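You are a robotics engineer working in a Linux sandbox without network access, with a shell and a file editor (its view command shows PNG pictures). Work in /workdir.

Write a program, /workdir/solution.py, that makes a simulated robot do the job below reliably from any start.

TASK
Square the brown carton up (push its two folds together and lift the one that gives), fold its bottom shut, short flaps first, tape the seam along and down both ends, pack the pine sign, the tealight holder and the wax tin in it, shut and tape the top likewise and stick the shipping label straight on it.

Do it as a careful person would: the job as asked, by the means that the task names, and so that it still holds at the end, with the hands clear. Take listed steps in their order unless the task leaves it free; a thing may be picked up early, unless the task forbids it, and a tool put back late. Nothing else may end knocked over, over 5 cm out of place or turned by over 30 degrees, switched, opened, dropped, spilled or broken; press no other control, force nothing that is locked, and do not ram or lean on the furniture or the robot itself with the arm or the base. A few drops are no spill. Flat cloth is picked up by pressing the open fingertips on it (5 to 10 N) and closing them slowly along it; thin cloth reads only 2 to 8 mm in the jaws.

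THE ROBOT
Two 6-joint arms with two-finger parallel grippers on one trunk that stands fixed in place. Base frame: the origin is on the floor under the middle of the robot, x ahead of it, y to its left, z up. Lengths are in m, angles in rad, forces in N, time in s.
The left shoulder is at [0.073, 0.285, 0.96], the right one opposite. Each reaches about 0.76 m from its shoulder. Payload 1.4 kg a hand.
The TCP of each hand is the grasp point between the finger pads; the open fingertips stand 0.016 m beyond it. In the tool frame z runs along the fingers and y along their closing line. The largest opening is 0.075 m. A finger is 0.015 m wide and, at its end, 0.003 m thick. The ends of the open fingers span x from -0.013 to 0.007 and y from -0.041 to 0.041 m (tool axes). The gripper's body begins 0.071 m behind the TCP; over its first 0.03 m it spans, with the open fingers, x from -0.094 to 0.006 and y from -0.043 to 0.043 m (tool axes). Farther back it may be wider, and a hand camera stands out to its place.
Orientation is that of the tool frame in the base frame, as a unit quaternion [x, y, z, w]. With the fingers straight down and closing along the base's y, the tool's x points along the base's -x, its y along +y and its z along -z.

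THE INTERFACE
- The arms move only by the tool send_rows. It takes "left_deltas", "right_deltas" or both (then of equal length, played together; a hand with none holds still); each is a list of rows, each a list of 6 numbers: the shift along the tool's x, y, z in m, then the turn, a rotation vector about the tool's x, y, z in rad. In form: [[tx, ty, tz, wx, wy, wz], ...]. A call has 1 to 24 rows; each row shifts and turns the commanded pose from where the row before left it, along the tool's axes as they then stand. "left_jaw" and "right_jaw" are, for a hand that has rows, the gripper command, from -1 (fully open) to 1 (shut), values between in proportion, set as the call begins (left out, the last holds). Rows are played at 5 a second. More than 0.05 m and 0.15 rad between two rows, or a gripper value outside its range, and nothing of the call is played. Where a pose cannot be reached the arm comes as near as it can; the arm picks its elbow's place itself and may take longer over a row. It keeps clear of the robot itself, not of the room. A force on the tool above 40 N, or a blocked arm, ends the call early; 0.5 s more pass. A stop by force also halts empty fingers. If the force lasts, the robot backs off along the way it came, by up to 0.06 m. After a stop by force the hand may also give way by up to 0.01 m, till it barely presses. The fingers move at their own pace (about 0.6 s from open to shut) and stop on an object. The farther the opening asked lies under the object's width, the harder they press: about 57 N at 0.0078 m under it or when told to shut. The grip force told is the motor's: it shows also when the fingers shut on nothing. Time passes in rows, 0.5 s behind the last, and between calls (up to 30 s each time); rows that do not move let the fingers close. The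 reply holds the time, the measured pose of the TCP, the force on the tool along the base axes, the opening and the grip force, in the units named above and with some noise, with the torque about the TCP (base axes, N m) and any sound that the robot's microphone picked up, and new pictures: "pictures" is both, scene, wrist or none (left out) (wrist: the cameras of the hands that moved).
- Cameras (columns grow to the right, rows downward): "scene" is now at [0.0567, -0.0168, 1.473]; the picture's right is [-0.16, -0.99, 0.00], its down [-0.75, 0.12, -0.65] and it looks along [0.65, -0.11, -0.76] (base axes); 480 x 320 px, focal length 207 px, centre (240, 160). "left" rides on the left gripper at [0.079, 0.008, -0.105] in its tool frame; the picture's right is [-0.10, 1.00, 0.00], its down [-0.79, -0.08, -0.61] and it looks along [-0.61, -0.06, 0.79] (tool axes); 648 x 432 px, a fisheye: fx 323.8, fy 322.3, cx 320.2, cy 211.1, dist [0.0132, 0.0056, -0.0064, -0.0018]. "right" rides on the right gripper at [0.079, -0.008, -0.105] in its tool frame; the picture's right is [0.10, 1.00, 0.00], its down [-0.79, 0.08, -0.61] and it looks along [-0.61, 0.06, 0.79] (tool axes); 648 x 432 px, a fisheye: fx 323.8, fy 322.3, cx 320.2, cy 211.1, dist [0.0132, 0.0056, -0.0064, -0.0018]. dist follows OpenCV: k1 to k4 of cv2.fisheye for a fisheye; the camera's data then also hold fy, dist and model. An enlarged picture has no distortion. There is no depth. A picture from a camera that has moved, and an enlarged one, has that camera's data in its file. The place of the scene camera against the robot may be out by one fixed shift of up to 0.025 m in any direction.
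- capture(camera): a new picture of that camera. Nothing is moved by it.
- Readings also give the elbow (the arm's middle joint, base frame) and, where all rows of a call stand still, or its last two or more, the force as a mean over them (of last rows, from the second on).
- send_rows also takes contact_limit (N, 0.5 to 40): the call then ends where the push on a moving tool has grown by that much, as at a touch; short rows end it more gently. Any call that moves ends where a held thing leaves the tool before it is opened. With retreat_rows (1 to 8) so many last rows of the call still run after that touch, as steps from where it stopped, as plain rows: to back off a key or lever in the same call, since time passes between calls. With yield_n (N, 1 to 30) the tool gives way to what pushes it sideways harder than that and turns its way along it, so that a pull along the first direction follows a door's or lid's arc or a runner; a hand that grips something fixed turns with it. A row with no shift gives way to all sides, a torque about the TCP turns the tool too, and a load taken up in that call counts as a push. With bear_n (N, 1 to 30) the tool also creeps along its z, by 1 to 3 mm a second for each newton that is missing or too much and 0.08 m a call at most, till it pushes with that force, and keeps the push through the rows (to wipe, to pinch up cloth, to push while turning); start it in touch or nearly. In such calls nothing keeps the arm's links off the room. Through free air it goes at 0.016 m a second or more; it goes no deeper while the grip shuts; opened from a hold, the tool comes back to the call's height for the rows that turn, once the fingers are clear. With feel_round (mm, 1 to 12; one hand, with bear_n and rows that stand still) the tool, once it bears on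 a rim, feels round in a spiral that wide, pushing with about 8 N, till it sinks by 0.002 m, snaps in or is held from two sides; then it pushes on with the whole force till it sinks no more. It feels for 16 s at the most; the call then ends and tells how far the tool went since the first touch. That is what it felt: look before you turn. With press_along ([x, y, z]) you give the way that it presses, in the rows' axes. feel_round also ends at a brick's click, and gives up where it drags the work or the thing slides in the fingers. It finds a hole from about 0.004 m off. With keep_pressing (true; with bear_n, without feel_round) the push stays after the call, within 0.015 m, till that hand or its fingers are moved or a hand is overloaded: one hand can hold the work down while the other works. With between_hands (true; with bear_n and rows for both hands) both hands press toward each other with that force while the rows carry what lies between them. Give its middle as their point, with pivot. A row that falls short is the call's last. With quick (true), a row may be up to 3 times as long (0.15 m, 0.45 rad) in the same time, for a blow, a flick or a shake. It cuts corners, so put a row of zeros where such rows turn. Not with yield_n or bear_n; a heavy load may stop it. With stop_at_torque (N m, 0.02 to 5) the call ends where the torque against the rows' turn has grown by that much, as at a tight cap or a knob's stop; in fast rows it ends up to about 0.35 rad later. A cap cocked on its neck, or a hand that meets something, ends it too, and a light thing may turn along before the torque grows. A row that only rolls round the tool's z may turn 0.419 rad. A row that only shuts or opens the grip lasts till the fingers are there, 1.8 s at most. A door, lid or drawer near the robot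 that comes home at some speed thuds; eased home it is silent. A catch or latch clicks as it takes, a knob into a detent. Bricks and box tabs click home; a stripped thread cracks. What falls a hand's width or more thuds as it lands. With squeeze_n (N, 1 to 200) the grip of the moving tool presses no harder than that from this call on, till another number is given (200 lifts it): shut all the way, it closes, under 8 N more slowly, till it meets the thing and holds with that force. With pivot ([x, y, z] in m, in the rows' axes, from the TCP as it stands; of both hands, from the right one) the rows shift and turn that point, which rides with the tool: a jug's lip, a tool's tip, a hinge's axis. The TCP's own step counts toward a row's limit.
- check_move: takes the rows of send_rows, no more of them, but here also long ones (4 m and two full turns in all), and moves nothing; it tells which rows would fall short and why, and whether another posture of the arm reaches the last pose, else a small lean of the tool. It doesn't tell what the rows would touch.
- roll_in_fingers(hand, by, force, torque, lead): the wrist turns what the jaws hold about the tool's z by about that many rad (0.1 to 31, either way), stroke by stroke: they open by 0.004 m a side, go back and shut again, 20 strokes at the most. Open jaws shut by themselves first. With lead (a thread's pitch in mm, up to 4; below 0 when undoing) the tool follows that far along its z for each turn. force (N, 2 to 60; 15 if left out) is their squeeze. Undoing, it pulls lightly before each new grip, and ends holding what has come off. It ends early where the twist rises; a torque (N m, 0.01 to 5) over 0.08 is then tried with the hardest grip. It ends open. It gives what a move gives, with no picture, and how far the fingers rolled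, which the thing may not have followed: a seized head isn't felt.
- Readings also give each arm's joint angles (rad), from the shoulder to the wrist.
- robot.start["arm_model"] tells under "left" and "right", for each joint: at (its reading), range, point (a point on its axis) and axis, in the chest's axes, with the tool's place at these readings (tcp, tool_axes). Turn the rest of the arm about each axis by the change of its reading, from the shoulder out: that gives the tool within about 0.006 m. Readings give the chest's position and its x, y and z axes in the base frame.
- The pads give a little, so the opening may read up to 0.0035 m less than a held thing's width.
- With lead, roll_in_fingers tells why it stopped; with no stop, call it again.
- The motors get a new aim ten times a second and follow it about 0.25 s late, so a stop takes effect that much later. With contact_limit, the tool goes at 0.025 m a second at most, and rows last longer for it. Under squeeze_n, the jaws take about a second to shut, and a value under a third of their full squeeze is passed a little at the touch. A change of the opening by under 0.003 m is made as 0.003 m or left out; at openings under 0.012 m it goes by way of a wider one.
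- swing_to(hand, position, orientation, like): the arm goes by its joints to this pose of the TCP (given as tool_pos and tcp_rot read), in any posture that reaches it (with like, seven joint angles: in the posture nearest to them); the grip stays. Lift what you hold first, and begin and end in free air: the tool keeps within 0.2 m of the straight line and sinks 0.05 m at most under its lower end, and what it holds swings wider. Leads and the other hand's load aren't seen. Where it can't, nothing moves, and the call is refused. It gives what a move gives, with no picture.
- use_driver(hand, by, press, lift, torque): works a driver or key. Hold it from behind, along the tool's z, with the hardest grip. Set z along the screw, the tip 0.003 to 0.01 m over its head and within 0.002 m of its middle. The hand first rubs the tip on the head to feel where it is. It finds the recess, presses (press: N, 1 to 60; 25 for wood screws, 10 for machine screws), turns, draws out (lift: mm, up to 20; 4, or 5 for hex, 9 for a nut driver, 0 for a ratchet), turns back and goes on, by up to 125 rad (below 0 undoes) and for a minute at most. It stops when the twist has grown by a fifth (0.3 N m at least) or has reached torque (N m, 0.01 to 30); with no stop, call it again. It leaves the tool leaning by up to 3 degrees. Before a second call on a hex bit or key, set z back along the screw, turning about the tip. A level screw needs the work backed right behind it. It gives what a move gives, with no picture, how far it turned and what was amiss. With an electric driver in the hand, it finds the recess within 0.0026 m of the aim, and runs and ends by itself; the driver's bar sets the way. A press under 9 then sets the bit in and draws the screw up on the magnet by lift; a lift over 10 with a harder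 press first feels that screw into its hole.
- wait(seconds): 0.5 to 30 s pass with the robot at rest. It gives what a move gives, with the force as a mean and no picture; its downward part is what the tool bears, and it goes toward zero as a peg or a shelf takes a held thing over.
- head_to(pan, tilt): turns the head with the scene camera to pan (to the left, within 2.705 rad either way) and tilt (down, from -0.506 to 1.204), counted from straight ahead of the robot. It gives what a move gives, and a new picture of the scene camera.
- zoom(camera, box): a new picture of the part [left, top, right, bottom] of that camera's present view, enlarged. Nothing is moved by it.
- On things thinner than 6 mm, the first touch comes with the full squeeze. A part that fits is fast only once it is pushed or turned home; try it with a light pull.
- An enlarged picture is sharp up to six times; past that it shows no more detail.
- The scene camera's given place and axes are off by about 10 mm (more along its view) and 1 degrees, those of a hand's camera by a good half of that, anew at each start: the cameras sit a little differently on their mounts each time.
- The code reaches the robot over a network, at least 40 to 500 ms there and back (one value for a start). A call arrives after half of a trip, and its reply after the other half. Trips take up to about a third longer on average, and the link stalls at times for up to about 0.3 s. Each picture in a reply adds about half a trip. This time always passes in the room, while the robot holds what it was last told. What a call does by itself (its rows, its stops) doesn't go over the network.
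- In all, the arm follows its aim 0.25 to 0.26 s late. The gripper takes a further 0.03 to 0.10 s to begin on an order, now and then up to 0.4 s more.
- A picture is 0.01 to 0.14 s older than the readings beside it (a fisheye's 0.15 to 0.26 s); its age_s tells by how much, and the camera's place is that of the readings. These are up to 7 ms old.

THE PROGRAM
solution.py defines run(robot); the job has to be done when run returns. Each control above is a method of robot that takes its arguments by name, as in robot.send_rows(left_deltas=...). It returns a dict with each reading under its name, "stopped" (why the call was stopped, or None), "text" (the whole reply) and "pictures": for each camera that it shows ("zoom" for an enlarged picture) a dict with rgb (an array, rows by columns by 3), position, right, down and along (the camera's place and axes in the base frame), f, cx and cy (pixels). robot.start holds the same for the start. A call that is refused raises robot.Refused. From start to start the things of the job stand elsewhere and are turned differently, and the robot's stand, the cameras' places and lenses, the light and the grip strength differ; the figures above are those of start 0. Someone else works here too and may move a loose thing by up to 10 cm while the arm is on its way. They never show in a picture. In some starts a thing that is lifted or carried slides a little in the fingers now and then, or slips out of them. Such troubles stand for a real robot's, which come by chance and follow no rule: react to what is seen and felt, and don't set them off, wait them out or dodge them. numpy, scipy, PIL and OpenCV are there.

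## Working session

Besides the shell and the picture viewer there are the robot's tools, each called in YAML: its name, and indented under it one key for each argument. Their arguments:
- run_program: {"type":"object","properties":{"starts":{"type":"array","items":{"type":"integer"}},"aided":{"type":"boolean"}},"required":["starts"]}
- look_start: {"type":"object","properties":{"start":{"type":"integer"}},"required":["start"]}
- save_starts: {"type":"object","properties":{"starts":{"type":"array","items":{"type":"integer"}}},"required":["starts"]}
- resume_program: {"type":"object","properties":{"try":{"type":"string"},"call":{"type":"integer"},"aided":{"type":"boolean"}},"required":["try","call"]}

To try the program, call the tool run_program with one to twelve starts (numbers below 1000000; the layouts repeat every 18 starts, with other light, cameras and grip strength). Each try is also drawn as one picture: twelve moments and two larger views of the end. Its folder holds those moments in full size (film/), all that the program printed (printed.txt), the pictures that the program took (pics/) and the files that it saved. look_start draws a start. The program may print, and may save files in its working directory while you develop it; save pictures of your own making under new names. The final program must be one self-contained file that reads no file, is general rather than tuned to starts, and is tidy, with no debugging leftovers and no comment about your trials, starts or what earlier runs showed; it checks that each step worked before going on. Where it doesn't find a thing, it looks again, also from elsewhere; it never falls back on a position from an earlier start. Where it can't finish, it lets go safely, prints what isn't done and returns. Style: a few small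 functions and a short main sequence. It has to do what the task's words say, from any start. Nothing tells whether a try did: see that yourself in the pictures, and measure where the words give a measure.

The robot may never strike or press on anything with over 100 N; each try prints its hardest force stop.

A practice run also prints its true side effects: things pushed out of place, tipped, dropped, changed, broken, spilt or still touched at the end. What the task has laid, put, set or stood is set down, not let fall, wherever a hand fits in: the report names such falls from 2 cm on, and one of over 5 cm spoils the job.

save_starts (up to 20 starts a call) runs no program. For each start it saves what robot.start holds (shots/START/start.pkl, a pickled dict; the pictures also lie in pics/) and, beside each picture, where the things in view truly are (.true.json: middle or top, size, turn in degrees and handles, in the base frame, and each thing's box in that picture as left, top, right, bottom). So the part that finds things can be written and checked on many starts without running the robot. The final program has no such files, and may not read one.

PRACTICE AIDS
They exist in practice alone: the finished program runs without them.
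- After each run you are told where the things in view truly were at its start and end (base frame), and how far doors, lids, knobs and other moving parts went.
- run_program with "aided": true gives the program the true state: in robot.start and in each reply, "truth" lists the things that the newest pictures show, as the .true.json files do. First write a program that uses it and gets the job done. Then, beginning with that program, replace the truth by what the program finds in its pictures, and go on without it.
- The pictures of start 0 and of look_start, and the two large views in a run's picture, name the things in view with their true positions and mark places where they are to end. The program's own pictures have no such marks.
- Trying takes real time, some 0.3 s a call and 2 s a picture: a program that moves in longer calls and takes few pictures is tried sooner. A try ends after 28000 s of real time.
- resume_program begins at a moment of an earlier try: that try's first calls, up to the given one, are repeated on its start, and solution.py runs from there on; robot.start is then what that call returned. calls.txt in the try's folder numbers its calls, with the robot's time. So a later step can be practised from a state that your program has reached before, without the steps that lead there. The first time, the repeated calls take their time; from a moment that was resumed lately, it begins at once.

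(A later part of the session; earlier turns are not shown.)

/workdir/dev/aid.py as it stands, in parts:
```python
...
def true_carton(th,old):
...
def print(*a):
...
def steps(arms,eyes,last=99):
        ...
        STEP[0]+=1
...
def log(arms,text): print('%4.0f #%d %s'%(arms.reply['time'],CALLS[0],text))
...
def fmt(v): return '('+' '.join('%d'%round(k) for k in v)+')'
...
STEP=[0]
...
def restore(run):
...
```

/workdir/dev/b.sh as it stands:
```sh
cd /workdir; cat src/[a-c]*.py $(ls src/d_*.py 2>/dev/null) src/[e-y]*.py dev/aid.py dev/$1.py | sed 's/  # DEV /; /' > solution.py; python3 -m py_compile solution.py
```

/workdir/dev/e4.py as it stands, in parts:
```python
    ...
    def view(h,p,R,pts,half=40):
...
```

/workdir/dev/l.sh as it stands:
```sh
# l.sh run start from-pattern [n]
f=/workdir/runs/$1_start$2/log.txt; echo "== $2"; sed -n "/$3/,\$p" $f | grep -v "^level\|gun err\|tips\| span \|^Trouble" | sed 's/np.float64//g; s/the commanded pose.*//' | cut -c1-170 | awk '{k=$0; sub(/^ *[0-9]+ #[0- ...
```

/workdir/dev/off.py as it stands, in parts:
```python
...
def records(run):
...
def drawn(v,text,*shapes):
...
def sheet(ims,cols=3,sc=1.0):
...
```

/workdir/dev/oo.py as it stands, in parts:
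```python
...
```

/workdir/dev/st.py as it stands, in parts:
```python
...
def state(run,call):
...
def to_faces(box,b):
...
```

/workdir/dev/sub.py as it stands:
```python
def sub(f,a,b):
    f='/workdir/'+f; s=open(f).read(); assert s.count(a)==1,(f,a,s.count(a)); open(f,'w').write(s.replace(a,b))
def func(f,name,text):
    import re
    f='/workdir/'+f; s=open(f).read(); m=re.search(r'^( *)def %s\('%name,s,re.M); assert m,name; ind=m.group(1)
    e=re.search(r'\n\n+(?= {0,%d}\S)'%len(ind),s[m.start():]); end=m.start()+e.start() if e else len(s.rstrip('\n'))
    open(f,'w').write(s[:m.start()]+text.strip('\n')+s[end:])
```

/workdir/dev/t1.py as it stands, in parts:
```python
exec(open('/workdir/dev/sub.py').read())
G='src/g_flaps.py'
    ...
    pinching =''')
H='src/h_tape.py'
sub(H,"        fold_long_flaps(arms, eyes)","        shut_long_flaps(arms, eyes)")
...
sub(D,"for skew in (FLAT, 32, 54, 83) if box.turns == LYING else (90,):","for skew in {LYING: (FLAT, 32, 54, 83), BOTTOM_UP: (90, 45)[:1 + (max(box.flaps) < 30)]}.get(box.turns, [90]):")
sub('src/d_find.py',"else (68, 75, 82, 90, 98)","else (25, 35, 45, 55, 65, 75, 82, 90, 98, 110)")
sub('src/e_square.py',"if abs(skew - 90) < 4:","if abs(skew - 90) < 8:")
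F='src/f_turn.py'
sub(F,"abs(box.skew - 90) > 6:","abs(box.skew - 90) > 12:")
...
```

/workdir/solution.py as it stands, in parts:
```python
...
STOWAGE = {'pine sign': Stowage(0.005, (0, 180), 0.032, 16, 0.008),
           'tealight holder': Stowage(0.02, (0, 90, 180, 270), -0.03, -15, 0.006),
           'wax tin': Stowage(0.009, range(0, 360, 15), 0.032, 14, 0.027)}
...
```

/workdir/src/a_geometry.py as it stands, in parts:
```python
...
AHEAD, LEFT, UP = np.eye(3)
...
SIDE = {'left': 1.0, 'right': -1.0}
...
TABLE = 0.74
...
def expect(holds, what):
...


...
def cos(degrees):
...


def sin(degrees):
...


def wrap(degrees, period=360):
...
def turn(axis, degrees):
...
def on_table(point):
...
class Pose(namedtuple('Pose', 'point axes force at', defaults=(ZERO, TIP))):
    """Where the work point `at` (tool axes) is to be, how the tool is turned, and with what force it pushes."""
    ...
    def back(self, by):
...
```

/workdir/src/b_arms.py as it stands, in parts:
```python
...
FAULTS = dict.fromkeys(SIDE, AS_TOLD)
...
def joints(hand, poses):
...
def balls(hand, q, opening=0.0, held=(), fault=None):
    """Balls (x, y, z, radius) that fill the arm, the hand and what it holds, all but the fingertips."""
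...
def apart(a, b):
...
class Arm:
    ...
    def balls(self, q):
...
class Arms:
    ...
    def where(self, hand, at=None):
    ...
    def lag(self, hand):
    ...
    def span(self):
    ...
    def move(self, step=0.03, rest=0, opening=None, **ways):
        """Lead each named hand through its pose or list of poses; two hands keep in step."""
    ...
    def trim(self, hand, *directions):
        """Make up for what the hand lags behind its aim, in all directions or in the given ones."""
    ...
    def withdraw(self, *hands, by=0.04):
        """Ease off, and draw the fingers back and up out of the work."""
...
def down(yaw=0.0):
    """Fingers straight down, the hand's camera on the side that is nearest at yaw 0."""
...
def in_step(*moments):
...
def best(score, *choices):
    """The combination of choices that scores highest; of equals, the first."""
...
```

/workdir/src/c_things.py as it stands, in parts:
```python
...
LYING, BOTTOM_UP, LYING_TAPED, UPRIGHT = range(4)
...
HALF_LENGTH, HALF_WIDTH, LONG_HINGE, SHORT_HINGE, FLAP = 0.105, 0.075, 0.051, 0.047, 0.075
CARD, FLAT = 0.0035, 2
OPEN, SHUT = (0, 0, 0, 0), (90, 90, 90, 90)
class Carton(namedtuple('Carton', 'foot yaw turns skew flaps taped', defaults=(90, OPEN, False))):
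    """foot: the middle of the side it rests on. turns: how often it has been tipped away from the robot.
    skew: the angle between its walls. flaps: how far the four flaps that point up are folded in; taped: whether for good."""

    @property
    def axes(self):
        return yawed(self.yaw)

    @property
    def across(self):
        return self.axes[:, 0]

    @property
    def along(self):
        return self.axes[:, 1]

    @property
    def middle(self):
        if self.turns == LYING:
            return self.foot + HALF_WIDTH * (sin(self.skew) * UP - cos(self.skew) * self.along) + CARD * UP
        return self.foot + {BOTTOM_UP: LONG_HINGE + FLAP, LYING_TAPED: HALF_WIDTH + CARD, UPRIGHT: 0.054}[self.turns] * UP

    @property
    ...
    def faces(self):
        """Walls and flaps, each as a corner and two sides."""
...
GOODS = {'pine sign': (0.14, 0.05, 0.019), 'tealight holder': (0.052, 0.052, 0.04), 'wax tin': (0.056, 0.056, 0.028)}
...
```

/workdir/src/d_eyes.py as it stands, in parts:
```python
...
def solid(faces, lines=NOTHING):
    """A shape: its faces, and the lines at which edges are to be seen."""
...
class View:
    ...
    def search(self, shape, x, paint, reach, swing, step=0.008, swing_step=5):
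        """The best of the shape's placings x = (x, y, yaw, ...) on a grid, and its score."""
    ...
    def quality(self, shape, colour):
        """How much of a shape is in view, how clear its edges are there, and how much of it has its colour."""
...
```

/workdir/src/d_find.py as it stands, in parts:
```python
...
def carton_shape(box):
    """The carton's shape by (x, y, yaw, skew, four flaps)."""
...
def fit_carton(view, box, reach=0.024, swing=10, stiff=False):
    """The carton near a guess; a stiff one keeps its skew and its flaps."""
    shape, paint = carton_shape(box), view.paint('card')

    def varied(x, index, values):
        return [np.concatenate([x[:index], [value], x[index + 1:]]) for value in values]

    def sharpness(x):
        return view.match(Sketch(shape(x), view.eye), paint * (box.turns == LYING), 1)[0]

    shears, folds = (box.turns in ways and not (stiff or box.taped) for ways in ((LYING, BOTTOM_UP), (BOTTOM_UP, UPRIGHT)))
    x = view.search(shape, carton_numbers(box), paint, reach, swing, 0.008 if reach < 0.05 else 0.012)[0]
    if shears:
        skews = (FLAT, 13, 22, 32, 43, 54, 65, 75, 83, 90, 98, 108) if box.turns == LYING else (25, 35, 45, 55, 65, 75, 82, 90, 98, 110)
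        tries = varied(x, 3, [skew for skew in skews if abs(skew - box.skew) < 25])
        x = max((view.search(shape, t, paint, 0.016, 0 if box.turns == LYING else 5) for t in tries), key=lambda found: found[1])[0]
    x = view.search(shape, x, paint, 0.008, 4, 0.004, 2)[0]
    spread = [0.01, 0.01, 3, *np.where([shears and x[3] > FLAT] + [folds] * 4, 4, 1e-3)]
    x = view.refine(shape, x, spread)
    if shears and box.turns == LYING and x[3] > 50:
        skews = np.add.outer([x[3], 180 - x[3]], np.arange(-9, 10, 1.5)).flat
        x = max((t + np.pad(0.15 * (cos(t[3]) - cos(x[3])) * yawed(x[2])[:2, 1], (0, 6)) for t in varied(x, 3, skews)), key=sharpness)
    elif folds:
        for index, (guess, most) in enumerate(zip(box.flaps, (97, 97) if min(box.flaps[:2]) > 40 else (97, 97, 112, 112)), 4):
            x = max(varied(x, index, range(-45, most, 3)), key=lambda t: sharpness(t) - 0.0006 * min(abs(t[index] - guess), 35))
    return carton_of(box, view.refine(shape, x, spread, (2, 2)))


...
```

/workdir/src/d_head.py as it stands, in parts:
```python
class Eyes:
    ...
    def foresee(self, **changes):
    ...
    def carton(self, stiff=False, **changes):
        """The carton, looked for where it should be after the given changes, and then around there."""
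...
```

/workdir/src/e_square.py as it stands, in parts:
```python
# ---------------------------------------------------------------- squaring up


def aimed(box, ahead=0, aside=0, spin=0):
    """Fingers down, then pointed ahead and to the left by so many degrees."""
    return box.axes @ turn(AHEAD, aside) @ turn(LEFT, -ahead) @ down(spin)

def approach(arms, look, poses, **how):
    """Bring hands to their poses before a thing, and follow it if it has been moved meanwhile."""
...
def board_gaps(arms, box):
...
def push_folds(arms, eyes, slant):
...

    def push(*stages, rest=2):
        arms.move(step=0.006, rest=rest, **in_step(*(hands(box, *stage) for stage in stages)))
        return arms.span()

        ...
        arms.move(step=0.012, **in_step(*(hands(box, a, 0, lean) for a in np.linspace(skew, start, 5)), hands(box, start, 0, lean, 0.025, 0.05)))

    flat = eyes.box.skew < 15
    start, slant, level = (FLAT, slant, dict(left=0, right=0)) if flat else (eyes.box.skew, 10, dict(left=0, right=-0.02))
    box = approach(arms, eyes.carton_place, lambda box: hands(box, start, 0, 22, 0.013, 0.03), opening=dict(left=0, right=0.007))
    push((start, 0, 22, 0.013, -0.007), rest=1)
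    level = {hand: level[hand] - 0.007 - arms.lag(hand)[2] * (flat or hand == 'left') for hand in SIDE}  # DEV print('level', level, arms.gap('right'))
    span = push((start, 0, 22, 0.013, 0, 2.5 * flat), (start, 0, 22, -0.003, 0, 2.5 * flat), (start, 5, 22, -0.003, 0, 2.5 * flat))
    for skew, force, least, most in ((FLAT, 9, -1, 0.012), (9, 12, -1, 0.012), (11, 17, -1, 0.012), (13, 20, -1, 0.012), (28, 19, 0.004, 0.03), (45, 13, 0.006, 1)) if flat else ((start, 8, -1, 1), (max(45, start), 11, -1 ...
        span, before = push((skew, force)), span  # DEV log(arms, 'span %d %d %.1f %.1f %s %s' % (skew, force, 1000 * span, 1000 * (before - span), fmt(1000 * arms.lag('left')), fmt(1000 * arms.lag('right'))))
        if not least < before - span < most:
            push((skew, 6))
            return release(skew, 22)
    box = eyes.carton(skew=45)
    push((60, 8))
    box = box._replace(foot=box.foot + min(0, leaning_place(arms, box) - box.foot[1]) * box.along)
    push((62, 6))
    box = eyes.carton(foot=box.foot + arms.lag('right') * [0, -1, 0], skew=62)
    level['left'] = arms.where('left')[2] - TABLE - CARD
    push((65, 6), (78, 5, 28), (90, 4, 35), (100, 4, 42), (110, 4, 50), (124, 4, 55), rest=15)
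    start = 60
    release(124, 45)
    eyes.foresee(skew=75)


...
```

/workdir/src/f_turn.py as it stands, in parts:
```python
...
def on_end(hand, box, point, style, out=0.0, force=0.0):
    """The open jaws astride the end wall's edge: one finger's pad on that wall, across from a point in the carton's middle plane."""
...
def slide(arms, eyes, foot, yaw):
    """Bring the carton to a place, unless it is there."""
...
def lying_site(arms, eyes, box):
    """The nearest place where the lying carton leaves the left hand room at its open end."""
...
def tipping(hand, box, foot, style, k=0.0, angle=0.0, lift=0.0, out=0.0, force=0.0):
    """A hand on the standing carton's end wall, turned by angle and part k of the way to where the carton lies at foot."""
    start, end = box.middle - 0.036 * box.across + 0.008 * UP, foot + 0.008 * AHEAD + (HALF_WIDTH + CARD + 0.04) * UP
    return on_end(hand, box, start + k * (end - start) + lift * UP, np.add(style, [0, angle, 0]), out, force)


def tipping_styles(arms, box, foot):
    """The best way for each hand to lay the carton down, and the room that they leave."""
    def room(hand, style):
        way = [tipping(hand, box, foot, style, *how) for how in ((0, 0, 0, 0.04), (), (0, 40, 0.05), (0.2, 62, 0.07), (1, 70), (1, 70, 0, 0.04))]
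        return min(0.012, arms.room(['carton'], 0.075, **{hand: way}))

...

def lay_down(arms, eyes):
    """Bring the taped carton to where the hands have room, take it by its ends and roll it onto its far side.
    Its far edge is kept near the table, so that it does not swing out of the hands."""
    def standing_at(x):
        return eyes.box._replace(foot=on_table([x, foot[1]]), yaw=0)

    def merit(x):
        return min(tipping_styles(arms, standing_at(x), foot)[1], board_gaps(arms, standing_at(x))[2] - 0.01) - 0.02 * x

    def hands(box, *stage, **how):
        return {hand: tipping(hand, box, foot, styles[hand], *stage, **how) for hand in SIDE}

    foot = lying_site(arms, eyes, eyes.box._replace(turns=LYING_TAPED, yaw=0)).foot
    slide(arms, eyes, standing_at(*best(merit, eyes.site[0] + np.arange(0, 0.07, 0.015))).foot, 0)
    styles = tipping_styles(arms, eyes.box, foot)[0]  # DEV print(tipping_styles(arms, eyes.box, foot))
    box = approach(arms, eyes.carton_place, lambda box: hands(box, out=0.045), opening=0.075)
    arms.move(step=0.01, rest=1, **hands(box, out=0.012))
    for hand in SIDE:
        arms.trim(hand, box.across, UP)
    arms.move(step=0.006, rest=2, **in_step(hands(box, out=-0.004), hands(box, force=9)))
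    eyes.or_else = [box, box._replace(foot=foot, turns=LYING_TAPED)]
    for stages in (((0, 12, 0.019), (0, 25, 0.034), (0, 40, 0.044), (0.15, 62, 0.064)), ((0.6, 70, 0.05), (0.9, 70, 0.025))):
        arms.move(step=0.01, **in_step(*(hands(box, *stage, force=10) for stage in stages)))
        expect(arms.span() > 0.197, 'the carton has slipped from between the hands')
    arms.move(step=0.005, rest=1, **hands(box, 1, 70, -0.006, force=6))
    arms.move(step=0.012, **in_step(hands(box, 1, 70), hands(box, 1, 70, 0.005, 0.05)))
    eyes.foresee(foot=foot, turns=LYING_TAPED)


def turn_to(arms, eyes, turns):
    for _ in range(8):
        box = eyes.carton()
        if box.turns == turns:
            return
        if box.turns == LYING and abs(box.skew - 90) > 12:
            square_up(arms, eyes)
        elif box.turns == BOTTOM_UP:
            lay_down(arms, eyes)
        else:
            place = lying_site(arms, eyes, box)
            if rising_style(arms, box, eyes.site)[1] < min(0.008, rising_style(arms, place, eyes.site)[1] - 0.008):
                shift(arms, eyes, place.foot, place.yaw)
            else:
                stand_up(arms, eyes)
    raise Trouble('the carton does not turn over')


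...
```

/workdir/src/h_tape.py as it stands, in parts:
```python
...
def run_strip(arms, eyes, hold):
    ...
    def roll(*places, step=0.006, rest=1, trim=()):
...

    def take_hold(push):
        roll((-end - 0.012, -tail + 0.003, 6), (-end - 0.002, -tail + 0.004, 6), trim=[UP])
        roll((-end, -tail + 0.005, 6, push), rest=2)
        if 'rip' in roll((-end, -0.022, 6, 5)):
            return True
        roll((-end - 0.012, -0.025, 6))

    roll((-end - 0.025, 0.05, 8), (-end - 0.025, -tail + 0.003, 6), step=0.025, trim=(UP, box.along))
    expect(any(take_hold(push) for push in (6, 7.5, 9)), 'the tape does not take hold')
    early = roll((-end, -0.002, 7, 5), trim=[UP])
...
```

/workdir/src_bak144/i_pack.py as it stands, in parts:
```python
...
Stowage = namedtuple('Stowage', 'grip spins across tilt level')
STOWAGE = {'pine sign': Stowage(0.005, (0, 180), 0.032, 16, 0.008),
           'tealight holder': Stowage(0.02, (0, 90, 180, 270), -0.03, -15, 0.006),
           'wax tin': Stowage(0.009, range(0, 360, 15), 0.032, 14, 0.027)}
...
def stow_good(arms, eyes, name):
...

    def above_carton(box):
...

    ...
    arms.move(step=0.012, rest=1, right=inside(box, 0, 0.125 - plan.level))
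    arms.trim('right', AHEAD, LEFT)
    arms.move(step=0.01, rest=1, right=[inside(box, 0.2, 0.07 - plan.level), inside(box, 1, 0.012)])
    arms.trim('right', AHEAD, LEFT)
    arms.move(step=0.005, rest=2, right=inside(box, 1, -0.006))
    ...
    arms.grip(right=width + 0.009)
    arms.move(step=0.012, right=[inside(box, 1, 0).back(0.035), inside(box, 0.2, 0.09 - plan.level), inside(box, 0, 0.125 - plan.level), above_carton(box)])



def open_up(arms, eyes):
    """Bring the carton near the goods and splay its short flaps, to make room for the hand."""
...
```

```bash
cd /workdir && cat > /tmp/e.py <<'E'
exec(open('/workdir/dev/sub.py').read())
sub('src/e_square.py',"""# ---------------------------------------------------------------- squaring up

""","""# ---------------------------------------------------------------- squaring up

# The pushes that open the flat carton: skew, force, and the least and the most that the hands may close in by.
FIRST_PUSHES = ((FLAT, 9, -1, 0.012), (9, 12, -1, 0.012), (11, 17, -1, 0.012), (13, 20, -1, 0.012), (28, 19, 0.004, 0.03), (45, 13, 0.006, 1))

""")
sub('src/e_square.py',"in ((FLAT, 9, -1, 0.012), (9, 12, -1, 0.012), (11, 17, -1, 0.012), (13, 20, -1, 0.012), (28, 19, 0.004, 0.03), (45, 13, 0.006, 1)) if flat","in FIRST_PUSHES if flat")
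sub('src/e_square.py',"""    push((60, 8))
""","""    push((60, 8), (74, 6, 26), rest=0)
""")
sub('src/e_square.py',"""    push((62, 6))
    box = eyes.carton(foot=box.foot + arms.lag('right') * [0, -1, 0], skew=62)
    level['left'] = arms.where('left')[2] - TABLE - CARD
    push((65, 6), (78, 5, 28), (90, 4, 35),""","""    push((76, 6, 27), step=0.01)
    box = eyes.carton(foot=box.foot + arms.lag('right') * [0, -1, 0], skew=76)
    if box.skew < 50:
        return arms.withdraw(*SIDE, by=0.06)
    level['left'] = arms.where('left')[2] - TABLE - CARD
    push((80, 5, 29), (90, 4, 35),""")
sub('src/e_square.py',"""    def push(*stages, rest=2):
        arms.move(step=0.006,""","""    def push(*stages, step=0.006, rest=2):
        arms.move(step=step,""")
sub('src/h_tape.py',"roll((-end - 0.025, 0.05, 8), (-end - 0.025, -tail + 0.003, 6), step","roll((-end - 0.025, 0.05, 15), (-end - 0.025, -tail + 0.003, 12), step")
sub('src/h_tape.py',"roll((-end - 0.012, -tail + 0.003, 6), (-end","roll((-end - 0.012, -tail + 0.003, 8), (-end")
sub('src/h_tape.py',"roll((-end - 0.012, -0.025, 6))","roll((-end - 0.012, -0.025, 8))")
# tilted carton
sub('src/c_things.py',"""        return self.foot + {BOTTOM_UP: LONG_HINGE + FLAP, LYING_TAPED: HALF_WIDTH + CARD, UPRIGHT: 0.054}[self.turns] * UP
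""","""        if self.turns == UPRIGHT:
            return self.foot + 0.054 * UP
        return self.foot + ((LONG_HINGE + FLAP) * cos(self.tilt) + (HALF_WIDTH + CARD) * sin(self.tilt)) * UP
""")
sub('src/c_things.py',"""    @property
    def middle(self):""","""    @property
    def tilt(self):
        return 90 * (self.turns - BOTTOM_UP)

    @property
    def middle(self):""")
sub('src/f_turn.py',"""    start, end = box.middle - 0.036 * box.across + 0.008 * UP, foot + 0.008 * AHEAD + (HALF_WIDTH + CARD + 0.04) * UP
    return on_end(hand, box, start + k * (end - start) + lift * UP, np.add(style, [0, angle, 0]), out, force)
""","""    start = box.middle + box.axes @ turn(LEFT, box.tilt) @ [-0.036, 0, 0.008]
    end = foot + 0.008 * AHEAD + (HALF_WIDTH + CARD + 0.04) * UP
    point = start + k * (end - start)
    if angle > box.tilt:
        point[2] = TABLE + height
    return on_end(hand, box, point, np.add(style, [0, max(angle, box.tilt), 0]), out, force)
""")
E
echo
```

```text
(no output)
```

```bash
cd /workdir && python3 - <<'E'
s=open('/tmp/e.py').read(); s=s[:s.index("sub('src/f_turn.py'")]; exec(s)
func('src/f_turn.py','tipping','''def tipping(hand, box, foot, style, angle, lift=0.0, out=0.0, force=0.0):
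    """A hand on the carton's end wall, as the carton rolls by angle on its far edge and comes to lie at foot."""
    angle = max(angle, box.tilt)
    k = np.interp(angle, [max(box.tilt, 45), 90], [0, 1])
    middle = box._replace(foot=box.foot + k * (foot - box.foot), turns=BOTTOM_UP + angle / 90).middle
    point = middle + box.axes @ turn(LEFT, angle) @ [-0.036, 0, 0.008] + lift * UP
    return on_end(hand, box, point, np.add(style, [0, min(angle, 70), 0]), out, force)
''')
sub('src/f_turn.py',"((0, 0, 0, 0.04), (), (0, 40, 0.05), (0.2, 62, 0.07), (1, 70), (1, 70, 0, 0.04))","((0, 0, 0.04), (0, 0), (40, 0.005), (62, 0.04), (90, 0), (90, 0, 0.04))")
func('src/f_turn.py','lay_down','''def lay_down(arms, eyes):
    """Bring the taped carton to where the hands have room, take it by its ends and roll it onto its far side.
    Its far edge is kept near the table, so that it does not swing out of the hands."""
    def standing_at(x):
        return eyes.box._replace(foot=on_table([x, foot[1]]), yaw=0)

    def merit(x):
        return min(tipping_styles(arms, standing_at(x), foot)[1], board_gaps(arms, standing_at(x))[2] - 0.01) - 0.02 * x

    def hands(box, *how):
        return {hand: tipping(hand, box, foot, styles[hand], *how) for hand in SIDE}

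    foot = lying_site(arms, eyes, eyes.box._replace(turns=LYING_TAPED, yaw=0)).foot
    if eyes.box.turns == BOTTOM_UP:
        slide(arms, eyes, standing_at(*best(merit, eyes.site[0] + np.arange(0, 0.07, 0.015))).foot, 0)
    styles = tipping_styles(arms, eyes.box, foot)[0]  # DEV print(tipping_styles(arms, eyes.box, foot))
    box = approach(arms, eyes.carton_place, lambda box: hands(box, 0, 0, 0.045), opening=0.075)
    arms.move(step=0.01, rest=1, **hands(box, 0, 0, 0.012))
    for hand in SIDE:
        arms.trim(hand, box.across, UP)
    arms.move(step=0.006, rest=2, **in_step(hands(box, 0, 0, -0.004), hands(box, 0, 0, 0, 9)))
    eyes.or_else = [box._replace(turns=BOTTOM_UP), box._replace(turns=BOTTOM_UP + 0.5), box._replace(foot=foot, turns=LYING_TAPED)]
    for stages in (((12, 0), (25, 0), (40, 0.002), (62, 0.03)), ((75, 0.03), (84, 0.017))):
        arms.move(step=0.01, **in_step(*(hands(box, angle, lift, 0, 10) for angle, lift in stages)))
        expect(arms.span() > 0.197, 'the carton has slipped from between the hands')
    arms.move(step=0.005, rest=1, **hands(box, 90, -0.002, 0, 6))
    arms.move(step=0.012, **in_step(hands(box, 90, 0.004), hands(box, 90, 0.009, 0.05)))
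    eyes.foresee(foot=foot, turns=LYING_TAPED)
''')
sub('src/f_turn.py',"elif box.turns == BOTTOM_UP:","elif BOTTOM_UP <= box.turns < LYING_TAPED:")
sub('src/d_find.py',"""    if shears:
        skews = (FLAT""","""    if box.turns % 1:
        leaning = [box._replace(turns=BOTTOM_UP + tilt / 90) for tilt in range(25, 76, 4)]
        (x, _), box = max(((view.search(carton_shape(b), x, paint, 0.024, 0, 0.006), b) for b in leaning), key=lambda found: found[0][1])
        shape = carton_shape(box)
    elif shears:
        skews = (FLAT""")
sub('src/c_things.py',"turns: how often it has been tipped away from the robot.","turns: how often it has been tipped away from the robot; a fraction if it leans.")
E
sed -i 's/        leaning = \[box._replace(turns/        tilted = [box._replace(turns/; s/ for b in leaning), key/ for b in tilted), key/' src/d_find.py; sh dev/b.sh m3; sed -n 1,60p dev/off.py
```

```text
# offline helpers: exec(open('dev/off.py').read())
import glob,pickle,sys
exec(''.join(open(f).read() for f in sorted(glob.glob('/workdir/src/[a-y]*.py'))+['/workdir/dev/aid.py']).replace('  # DEV ','; '))
def records(run):
    f=open(glob.glob('/workdir/runs/%s*/data.pkl'%run)[0],'rb'); whole=None
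    while True:
        try: d=pickle.load(f)
        except EOFError: return
        if d['whole'] is not None: whole=View(d['whole'],d['mount'])
        whole.remount(d['mount']); d['pic']['rgb']=cv2.imdecode(d['pic']['rgb'],1); d['w']=whole
        d['view']=lambda d=d:View(d['pic'],d['mount'],d['w'],d['hidden']); d['th']={t['name']:t for t in d['truth'] or []}
        yield d
def drawn(v,text,*shapes):
    im=(v.picture['rgb']*(0.65+0.35*v.open)[...,None]).astype(np.uint8)
    for s in shapes:
        for u in v.project(Sketch(s,v.eye,0.005).points): cv2.circle(im,tuple(int(k) for k in np.round(u)),0,(0,255,255),-1)
    cv2.putText(im,text,(4,14),0,0.5,(255,255,0),1); return im[...,::-1]
def sheet(ims,cols=3,sc=1.0):
    ims=[cv2.resize(i,None,fx=sc,fy=sc,interpolation=cv2.INTER_AREA) for i in ims]; ims+=[ims[0]*0]*(-len(ims)%cols)
    cv2.imwrite('/workdir/pics/a.png',np.vstack([np.hstack(ims[i:i+cols]) for i in range(0,len(ims),cols)]))
LOUD[0]=True; print=builtins.print
```

```bash
cd /workdir && cat > /tmp/t.py <<'E'
exec(open('/workdir/dev/off.py').read())
import time
ims=[]
for d in records('150_start14'):
    if d['call']==323:
        v=d['view'](); b0=Carton(on_table([0.378,-0.036]),1,1,90,SHUT,True)
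        for turns in (1,1.5,2):
            t=time.time(); g=b0._replace(turns=turns); b=fit_carton(v,g,0.11,40)
            print(turns,b.foot.round(3),round(b.yaw),round(b.tilt),np.round(v.quality(solid(b.faces()),'card'),2),round(v.merit(solid(b.faces()),'card'),4),round(time.time()-t,1))
            ims.append(drawn(v,str(turns),solid(b.faces())))
sheet(ims)
E
python3 /tmp/t.py
```

```text
1 [ 0.393 -0.024  0.74 ] 5 0 [0.99 0.09 0.92] 0.0394 0.3
1.5 [ 0.415 -0.021  0.74 ] 6 45 [0.98 0.3  0.93] 0.1337 0.2
2 [ 0.44  -0.022  0.74 ] 4 90 [1.   0.07 0.91] 0.0302 0.2
```

```bash
cd /workdir && sh dev/l.sh 155 6 "STEP 8" 30; cat > /tmp/t.py <<'E'
exec(open('/workdir/dev/off.py').read())
ims=[]
for run in ('155_start6','155_start4','155_start16','150_start3','150_start9'):
    log_=open(f'/workdir/runs/{run}/log.txt').read(); c=int(re.search(r'#(\d+) STEP 12',log_)[1])
    for d in records(run):
        if d['call']>c:
            th=d['th']; box=Carton(*d['box']); t,_=true_carton(th,box)
            print(run,d['call'],[(n[:4],fmt(1000*(np.array(th[n]['centre'])-t.foot)@t.axes),th[n]['tilt'],round(wrap(th[n]['yaw']-t.yaw,180))) for n in GOODS if n in th]); ims.append(d['pic']['rgb'][...,::-1]); break
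sheet(ims,3,1)
E
python3 /tmp/t.py
```

```text
== 6
 744 #347 STEP 8 opening it wide
 744 #347 > ease_short_flaps
 778 #362 STEP 9 packing the pine sign
 778 #362 > pick_good
 792 #368 > stow_good
 792 #369 BOX 3 (0.400 -0.079) y0 a90[  6  -5 -25 -25]
 821 #378 STEP 10 packing the tealight holder
 821 #378 > pick_good
 831 #384 > stow_good
     #391 the right forearm leant on something, up to 5 N
     #392 the right forearm leant on something, up to 5 N
 860 #394 STEP 11 packing the wax tin
 860 #394 > pick_good
 873 #400 > stow_good
 900 #410 STEP 12 folding the short top flaps
 930 #424 BOX 3 (0.397 -0.078) y0 a90[ 6 -4 93 96]
 930 #424 STEP 13 shutting and taping the top
 930 #425 > shut_long_flaps
 930 #426 > tow
 945 #433 BOX 3 (0.406 0.024) y-27 a90[ 6 -4 93 97]
 949 #436 BOX 3 (0.406 0.024) y-27 a90[ 5 -4 96 93]
 949 #436 > crease_long_flaps
 970 #447 BOX 3 (0.405 0.022) y-28 a90[52 48 96 92]
 990 #457 BOX 3 (0.405 0.023) y-28 a90[88 91 90 90] TRUE 3 (0.405 0.018) y-28 a90[ 91  91 100  98]
 990 #457 > pick_gun
1003 #465 BOX 3 (0.405 0.023) y-28 a90[87 91 90 90] TRUE 3 (0.405 0.019) y-28 a90[ 91  91 100  98]
1011 #468 held gun off [ -1. -10.   2.] [-3.  1.  1.] true [ 1. -6. -3.]
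1011 #468 > tack
     #470 heard: rip
     #471 heard: rip
155_start6 411 [('pine', '(34 -1 17)', 0, 89), ('teal', '(-21 4 24)', 0, 89), ('wax ', '(41 7 40)', 0, 77)]
155_start4 404 [('pine', '(31 -5 17)', 0, 88), ('teal', '(-37 -2 24)', 0, -3), ('wax ', '(32 -1 40)', 0, -88)]
155_start16 443 [('pine', '(30 4 17)', 0, -88), ('teal', '(-35 2 24)', 0, -88), ('wax ', '(31 1 40)', 0, -88)]
150_start3 419 [('pine', '(30 7 17)', 0, 90), ('teal', '(-36 3 24)', 0, 89), ('wax ', '(33 1 40)', 0, 89)]
150_start9 422 [('pine', '(35 9 17)', 0, -89), ('teal', '(-38 1 24)', 0, 2), ('wax ', '(30 2 40)', 0, 88)]
```

```bash
cd /workdir && cat > dev/m3.py <<'E'
TRIES=2; TRACE={'stow_good'}; SHOW='zoom'; FORCES=True; SPLIT=0; LOCAL=True
def main(arms,eyes):
    restore('155')
    steps(arms,eyes,STEP[0]+1)
E
sh dev/b.sh m3
```

```text
(no output)
```

resume_program:
  try: "155_start6"
  call: 378
  aided: true

```text
start 6: the program ran to its end; ended at 908 s after 41 calls; force stops 0; side effects: none; picture: runs/161_start6/film.png
truly, at the start (base frame, m): pine sign middle [0.513, -0.523, 0.764], turned -168.0 degrees; brown carton inside top [0.466, 0.028, 0.818], turned -107.0 degrees; tealight holder middle [0.442, -0.414, 0.775], turned -174.0 degrees; wax tin middle [0.538, -0.396, 0.769], turned -170.0 degrees; shipping label middle [0.646, 0.452, 0.83], turned -87.0 degrees; brown carton left bottom flap middle [0.436, 0.069, 0.748], turned to 0.0 degrees (shut 90.0, open 0.0); brown carton front bottom flap middle [0.424, 0.041, 0.742], turned to 0.0 degrees (shut 90.0, open 0.0); brown carton back bottom flap middle [0.38, -0.102, 0.751], turned to 0.0 degrees (shut 90.0, open 0.0); brown carton left wall middle [0.518, 0.044, 0.748], turned to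 2.0 degrees (shut 90.0, open 0.0); brown carton back wall middle [0.464, -0.128, 0.751], turned to 178.0 degrees (shut 90.0, open 0.0); brown carton left top flap middle [0.599, 0.019, 0.748], turned to 0.0 degrees (shut 90.0, open 0.0); brown carton back top flap middle [0.549, -0.154, 0.751], turned to 0.0 degrees (shut 90.0, open 0.0); brown carton front top flap middle [0.594, -0.011, 0.742], turned to 0.0 degrees (shut 90.0, open 0.0); red tape gun middle [0.582, 0.309, 0.784], turned 3.0 degrees; black work board middle [0.585, 0.377, 0.747], turned -87.0 degrees; red work board middle [0.5, -0.454, 0.747], turned -170.0 degrees
truly, at the end (base frame, m): brown carton middle [0.478, -0.082, 0.792], turned -89.0 degrees; pine sign middle [0.433, -0.083, 0.757], turned -90.0 degrees; brown carton inside top [0.401, -0.083, 0.748], turned -89.0 degrees; tealight holder middle [0.364, -0.083, 0.764], turned -94.0 degrees; wax tin middle [0.434, -0.071, 0.78], turned -91.0 degrees; shipping label middle [0.646, 0.452, 0.83], turned -87.0 degrees; red tape gun middle [0.485, 0.419, 0.784], turned -87.0 degrees; brown carton right top flap middle [0.402, -0.206, 0.873], turned to -26.5 degrees (shut 90.0, open 0.0); red work board middle [0.5, -0.454, 0.747], turned -170.0 degrees; brown carton right wall middle [0.402, -0.189, 0.792], turned to 90.5 degrees (shut 90.0, open 0.0); brown carton back top flap middle [0.325, -0.082, 0.881], turned to 1.1 degrees (shut 90.0, open 0.0)
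truly, parts that move: brown carton left bottom flap turns from 90 (shut) to 0 (open) degrees: 0 at the start, 0 to 95.3 on the way, 89.9 at the end; brown carton front bottom flap turns from 90 (shut) to 0 (open) degrees: 0 at the start, 0 to 90.3 on the way, 90.2 at the end; brown carton back bottom flap turns from 90 (shut) to 0 (open) degrees: 0 at the start, 0 to 90.6 on the way, 90.2 at the end; brown carton left wall turns from 90 (shut) to 0 (open) degrees: 2 at the start, 2 to 90.5 on the way, 90.5 at the end; brown carton back wall turns from 90 (shut) to 0 (open) degrees: 178 at the start, 89.5 to 178 on the way, 89.5 at the end; brown carton left top flap turns from 90 (shut) to 0 (open) degrees: 0 at the start, -69.1 to 0.7 on the way, -26.5 at the end; brown carton back top flap turns from 90 (shut) to 0 (open) degrees: 0 at the start, 0 to 1.3 on the way, 1.1 at the end; brown carton front top flap turns from 90 (shut) to 0 (open) degrees: 0 at the start, -1.9 to 3.4 on the way, -1.3 at the end
DONE to step 11 #418
```

```bash
cd /workdir && cat runs/161_start6/log.txt | sed 's/a[89][0-9]\[/[/' | cut -c1-190; python3 dev/oo.py 161 3 1 6:388-420
```

```text
 821 #378 STEP 10 packing the tealight holder
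 821 #378 > pick_good
 831 #384 > stow_good
 831 #385 BOX 3 (0.400 -0.079) y-0 [  6  -5 -25 -25]
 840 #389  .stow_ R(-2 0 -10)F(-1 -2 2) T 3 (0.400 -0.082) y1 [  1  -1 -26 -26] in (103 3 -1)(-100 1 -1)
 844 #391  .stow_ R(1 -1 -10)F(-7 -4 0) T 3 (0.400 -0.082) y1 [  1  -1 -25 -26] in (2 4 31)(-97 0 26)
 847 #393  .stow_ R(-11 -6 -19)F(-2 1 4) T 3 (0.402 -0.082) y0 [  1  -1 -26 -25] in (-10 9 21)(-98 3 19)
     #394 the right forearm leant on something, up to 5 N
     #395 the right forearm leant on something, up to 5 N
 854 #396  .stow_ R(-2 -1 -1)F(2 3 -3) T 3 (0.401 -0.082) y1 [  1  -1 -26 -26] in (174 4 -1)(-99 12 1)
 862 #398 STEP 11 packing the wax tin
 862 #398 > pick_good
 874 #404 > stow_good
 883 #409  .stow_ R(-1 0 -9)F(0 -2 2) T 3 (0.401 -0.082) y1 [  1  -1 -26 -26] in (91 3 0)(-100 1 0)
 886 #411  .stow_ R(0 0 -7)F(3 0 1) T 3 (0.401 -0.082) y1 [  1  -1 -25 -26] in (9 2 -31)(-97 0 -23)
 889 #413  .stow_ R(-2 -2 -11)F(0 0 3) T 3 (0.401 -0.082) y1 [  1  -1 -25 -26] in (-5 4 -33)(-97 0 -25)
 896 #416  .stow_ R(0 0 -1)F(0 1 -5) T 3 (0.401 -0.082) y1 [  1  -1 -26 -26] in (163 2 1)(-99 13 2)
DONE to step 11 #418
12
```

```bash
cd /workdir && python3 dev/oo.py 161 3 1 6:389,391,393,409,411,413
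```

```text
6
```

View /workdir/pics/a.png

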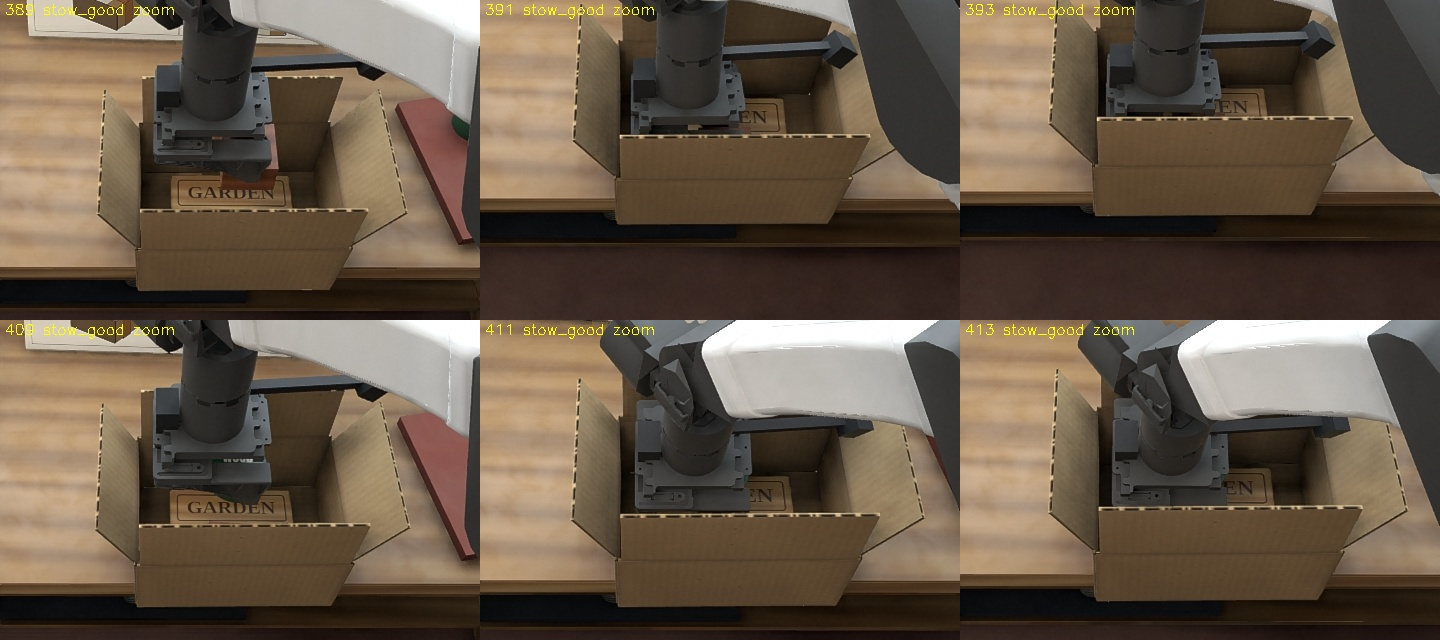

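```bash
cd /workdir && cat > /tmp/t.py <<'E'
exec(open('/workdir/dev/st.py').read())
for run,call in (('155_start6',384),('155_start4',None),('155_start16',None)):
    call=call or int(re.findall(r'#(\d+) > stow_good',open(f'/workdir/runs/{run}/log.txt').read())[1])
    arms,e=state(run,call); box=e.box; print(run,box.foot,np.degrees(FAULTS['right'][:6]).round(1))
    for name,plan in STOWAGE.items():
        def inside(box, k, height, aside=0):
            lowest = plan.level + plan.grip + 0.026 * sin(abs(k * plan.tilt))
            axes = box.axes @ turn(AHEAD, aside) @ turn(LEFT, -k * plan.tilt) @ down(90)
            return Pose(box.foot + k * plan.across * box.across + (lowest + height) * UP, axes)
        for p in (inside(box,0,0.125-plan.level),inside(box,0.2,0.07-plan.level),inside(box,1,0),inside(box,1,0).back(0.035)):
            q,m=joints('right',[p]); b=balls('right',q[0],0.055); d=to_faces(box,b[3:]); i,j=np.unravel_index(d.argmin(),d.shape)
            print(name[:4],q[0].round(2),'self %.0f'%(1000*apart(b[3:10],b[11:])),'box %.0f ball %d face %d'%(1000*d.min(),i+3,j))
E
python3 /tmp/t.py | head -26; grep -c leant runs/15[05]_*/log.txt; grep -h -B3 leant runs/15[05]_*/log.txt | grep -v BOX | cut -c1-100 | head -30
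```

```text
155_start6 [ 0.4   -0.079  0.74 ] [-0.1 -0.5  0.3  1.2  0.3  1. ]
pine [ 0.67  0.63  1.41  1.09 -0.   -0.92] self 7 box 11 ball 28 face 2
pine [ 0.67  0.67  1.56  0.85 -0.04 -0.92] self 7 box -1 ball 27 face 2
pine [ 0.7   0.73  1.77  0.41 -0.18 -0.91] self 7 box -3 ball 24 face 5
pine [ 0.71  0.63  1.78  0.5  -0.19 -0.9 ] self 7 box 3 ball 27 face 2
teal [ 0.67  0.62  1.37  1.14 -0.   -0.92] self 7 box 21 ball 28 face 2
teal [ 0.66  0.7   1.46  1.01  0.03 -0.93] self 7 box -7 ball 27 face 2
teal [ 0.64  0.89  1.39  1.05  0.15 -0.96] self 7 box -6 ball 27 face 2
teal [ 0.63  0.86  1.3   1.18  0.15 -0.97] self 7 box -1 ball 27 face 2
wax  [ 0.67  0.63  1.4   1.1  -0.   -0.92] self 7 box 13 ball 28 face 2
wax  [ 0.67  0.67  1.54  0.87 -0.03 -0.92] self 7 box -1 ball 27 face 2
wax  [ 0.69  0.69  1.71  0.53 -0.16 -0.92] self 7 box -4 ball 24 face 5
wax  [ 0.7   0.6   1.71  0.62 -0.16 -0.9 ] self 7 box 3 ball 27 face 2
155_start4 [ 0.449 -0.078  0.74 ] [ 0.  -0.4  0.  -1.2 -1.1 -0.7]
pine [ 0.59  0.87  1.    1.3   0.02 -0.94] self 7 box 11 ball 28 face 2
pine [ 0.6   0.88  1.2   1.04 -0.01 -0.94] self 7 box -1 ball 27 face 2
pine [ 0.62  0.89  1.46  0.59 -0.15 -0.94] self 7 box -3 ball 24 face 5
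pine [ 0.63  0.8   1.48  0.66 -0.15 -0.93] self 7 box 3 ball 27 face 2
teal [ 0.59  0.87  0.95  1.35  0.02 -0.94] self 7 box 21 ball 28 face 2
teal [ 0.59  0.93  1.06  1.23  0.05 -0.95] self 7 box -7 ball 27 face 2
teal [ 0.57  1.13  0.93  1.32  0.16 -0.98] self 7 box -6 ball 27 face 2
teal [ 0.56  1.14  0.78  1.47  0.16 -0.99] self 7 box -1 ball 27 face 2
wax  [ 0.59  0.87  0.99  1.31  0.02 -0.94] self 7 box 13 ball 28 face 2
wax  [ 0.6   0.88  1.18  1.07 -0.01 -0.94] self 7 box -1 ball 27 face 2
wax  [ 0.61  0.87  1.39  0.71 -0.12 -0.94] self 7 box -5 ball 24 face 5
wax  [ 0.62  0.79  1.4   0.79 -0.13 -0.93] self 7 box 3 ball 27 face 2
runs/150_start0/log.txt:0
runs/150_start10/log.txt:0
runs/150_start14/log.txt:0
runs/150_start16/log.txt:0
runs/150_start3/log.txt:0
runs/150_start4/log.txt:0
runs/150_start7/log.txt:0
runs/150_start9/log.txt:2
runs/155_start0/log.txt:0
runs/155_start10/log.txt:0
runs/155_start14/log.txt:0
runs/155_start15/log.txt:0
runs/155_start16/log.txt:0
runs/155_start4/log.txt:0
runs/155_start6/log.txt:2
runs/155_start7/log.txt:0
 760 #388 STEP 10 packing the tealight holder
 760 #388 > pick_good
 775 #395 > stow_good
     #402 the right forearm leant on something, up to 4 N
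     #403 the right forearm leant on something, up to 4 N
--
 821 #378 STEP 10 packing the tealight holder
 821 #378 > pick_good
 831 #384 > stow_good
     #391 the right forearm leant on something, up to 5 N
     #392 the right forearm leant on something, up to 5 N
```

```bash
cd /workdir && cat > /tmp/e.py <<'E'
exec(open('/workdir/dev/sub.py').read())
sub('src/i_pack.py',"Stowage(0.02, (0, 90, 180, 270), -0.03, -15, 0.006)","Stowage(0.022, (0, 90, 180, 270), -0.027, -17, 0.006)")
sub('src/i_pack.py',"""    arms.trim('right', AHEAD, LEFT)
    arms.move(step=0.005, rest=2, right=inside(box, 1, -0.006))
    expect(arms.lag('right')[2] > -0.022 and""","""    arms.trim('right')
    arms.move(step=0.005, rest=2, right=inside(box, 1, -0.004))  # DEV log(arms, 'set %s' % fmt(1000 * arms.lag('right')))
    expect(arms.lag('right')[2] > -0.025 and""")
sub('src/i_pack.py',"""above_carton(box)])



def""","""above_carton(box)])


def""")
E
python3 /tmp/e.py; sh dev/b.sh m1
```

```text
(no output)
```

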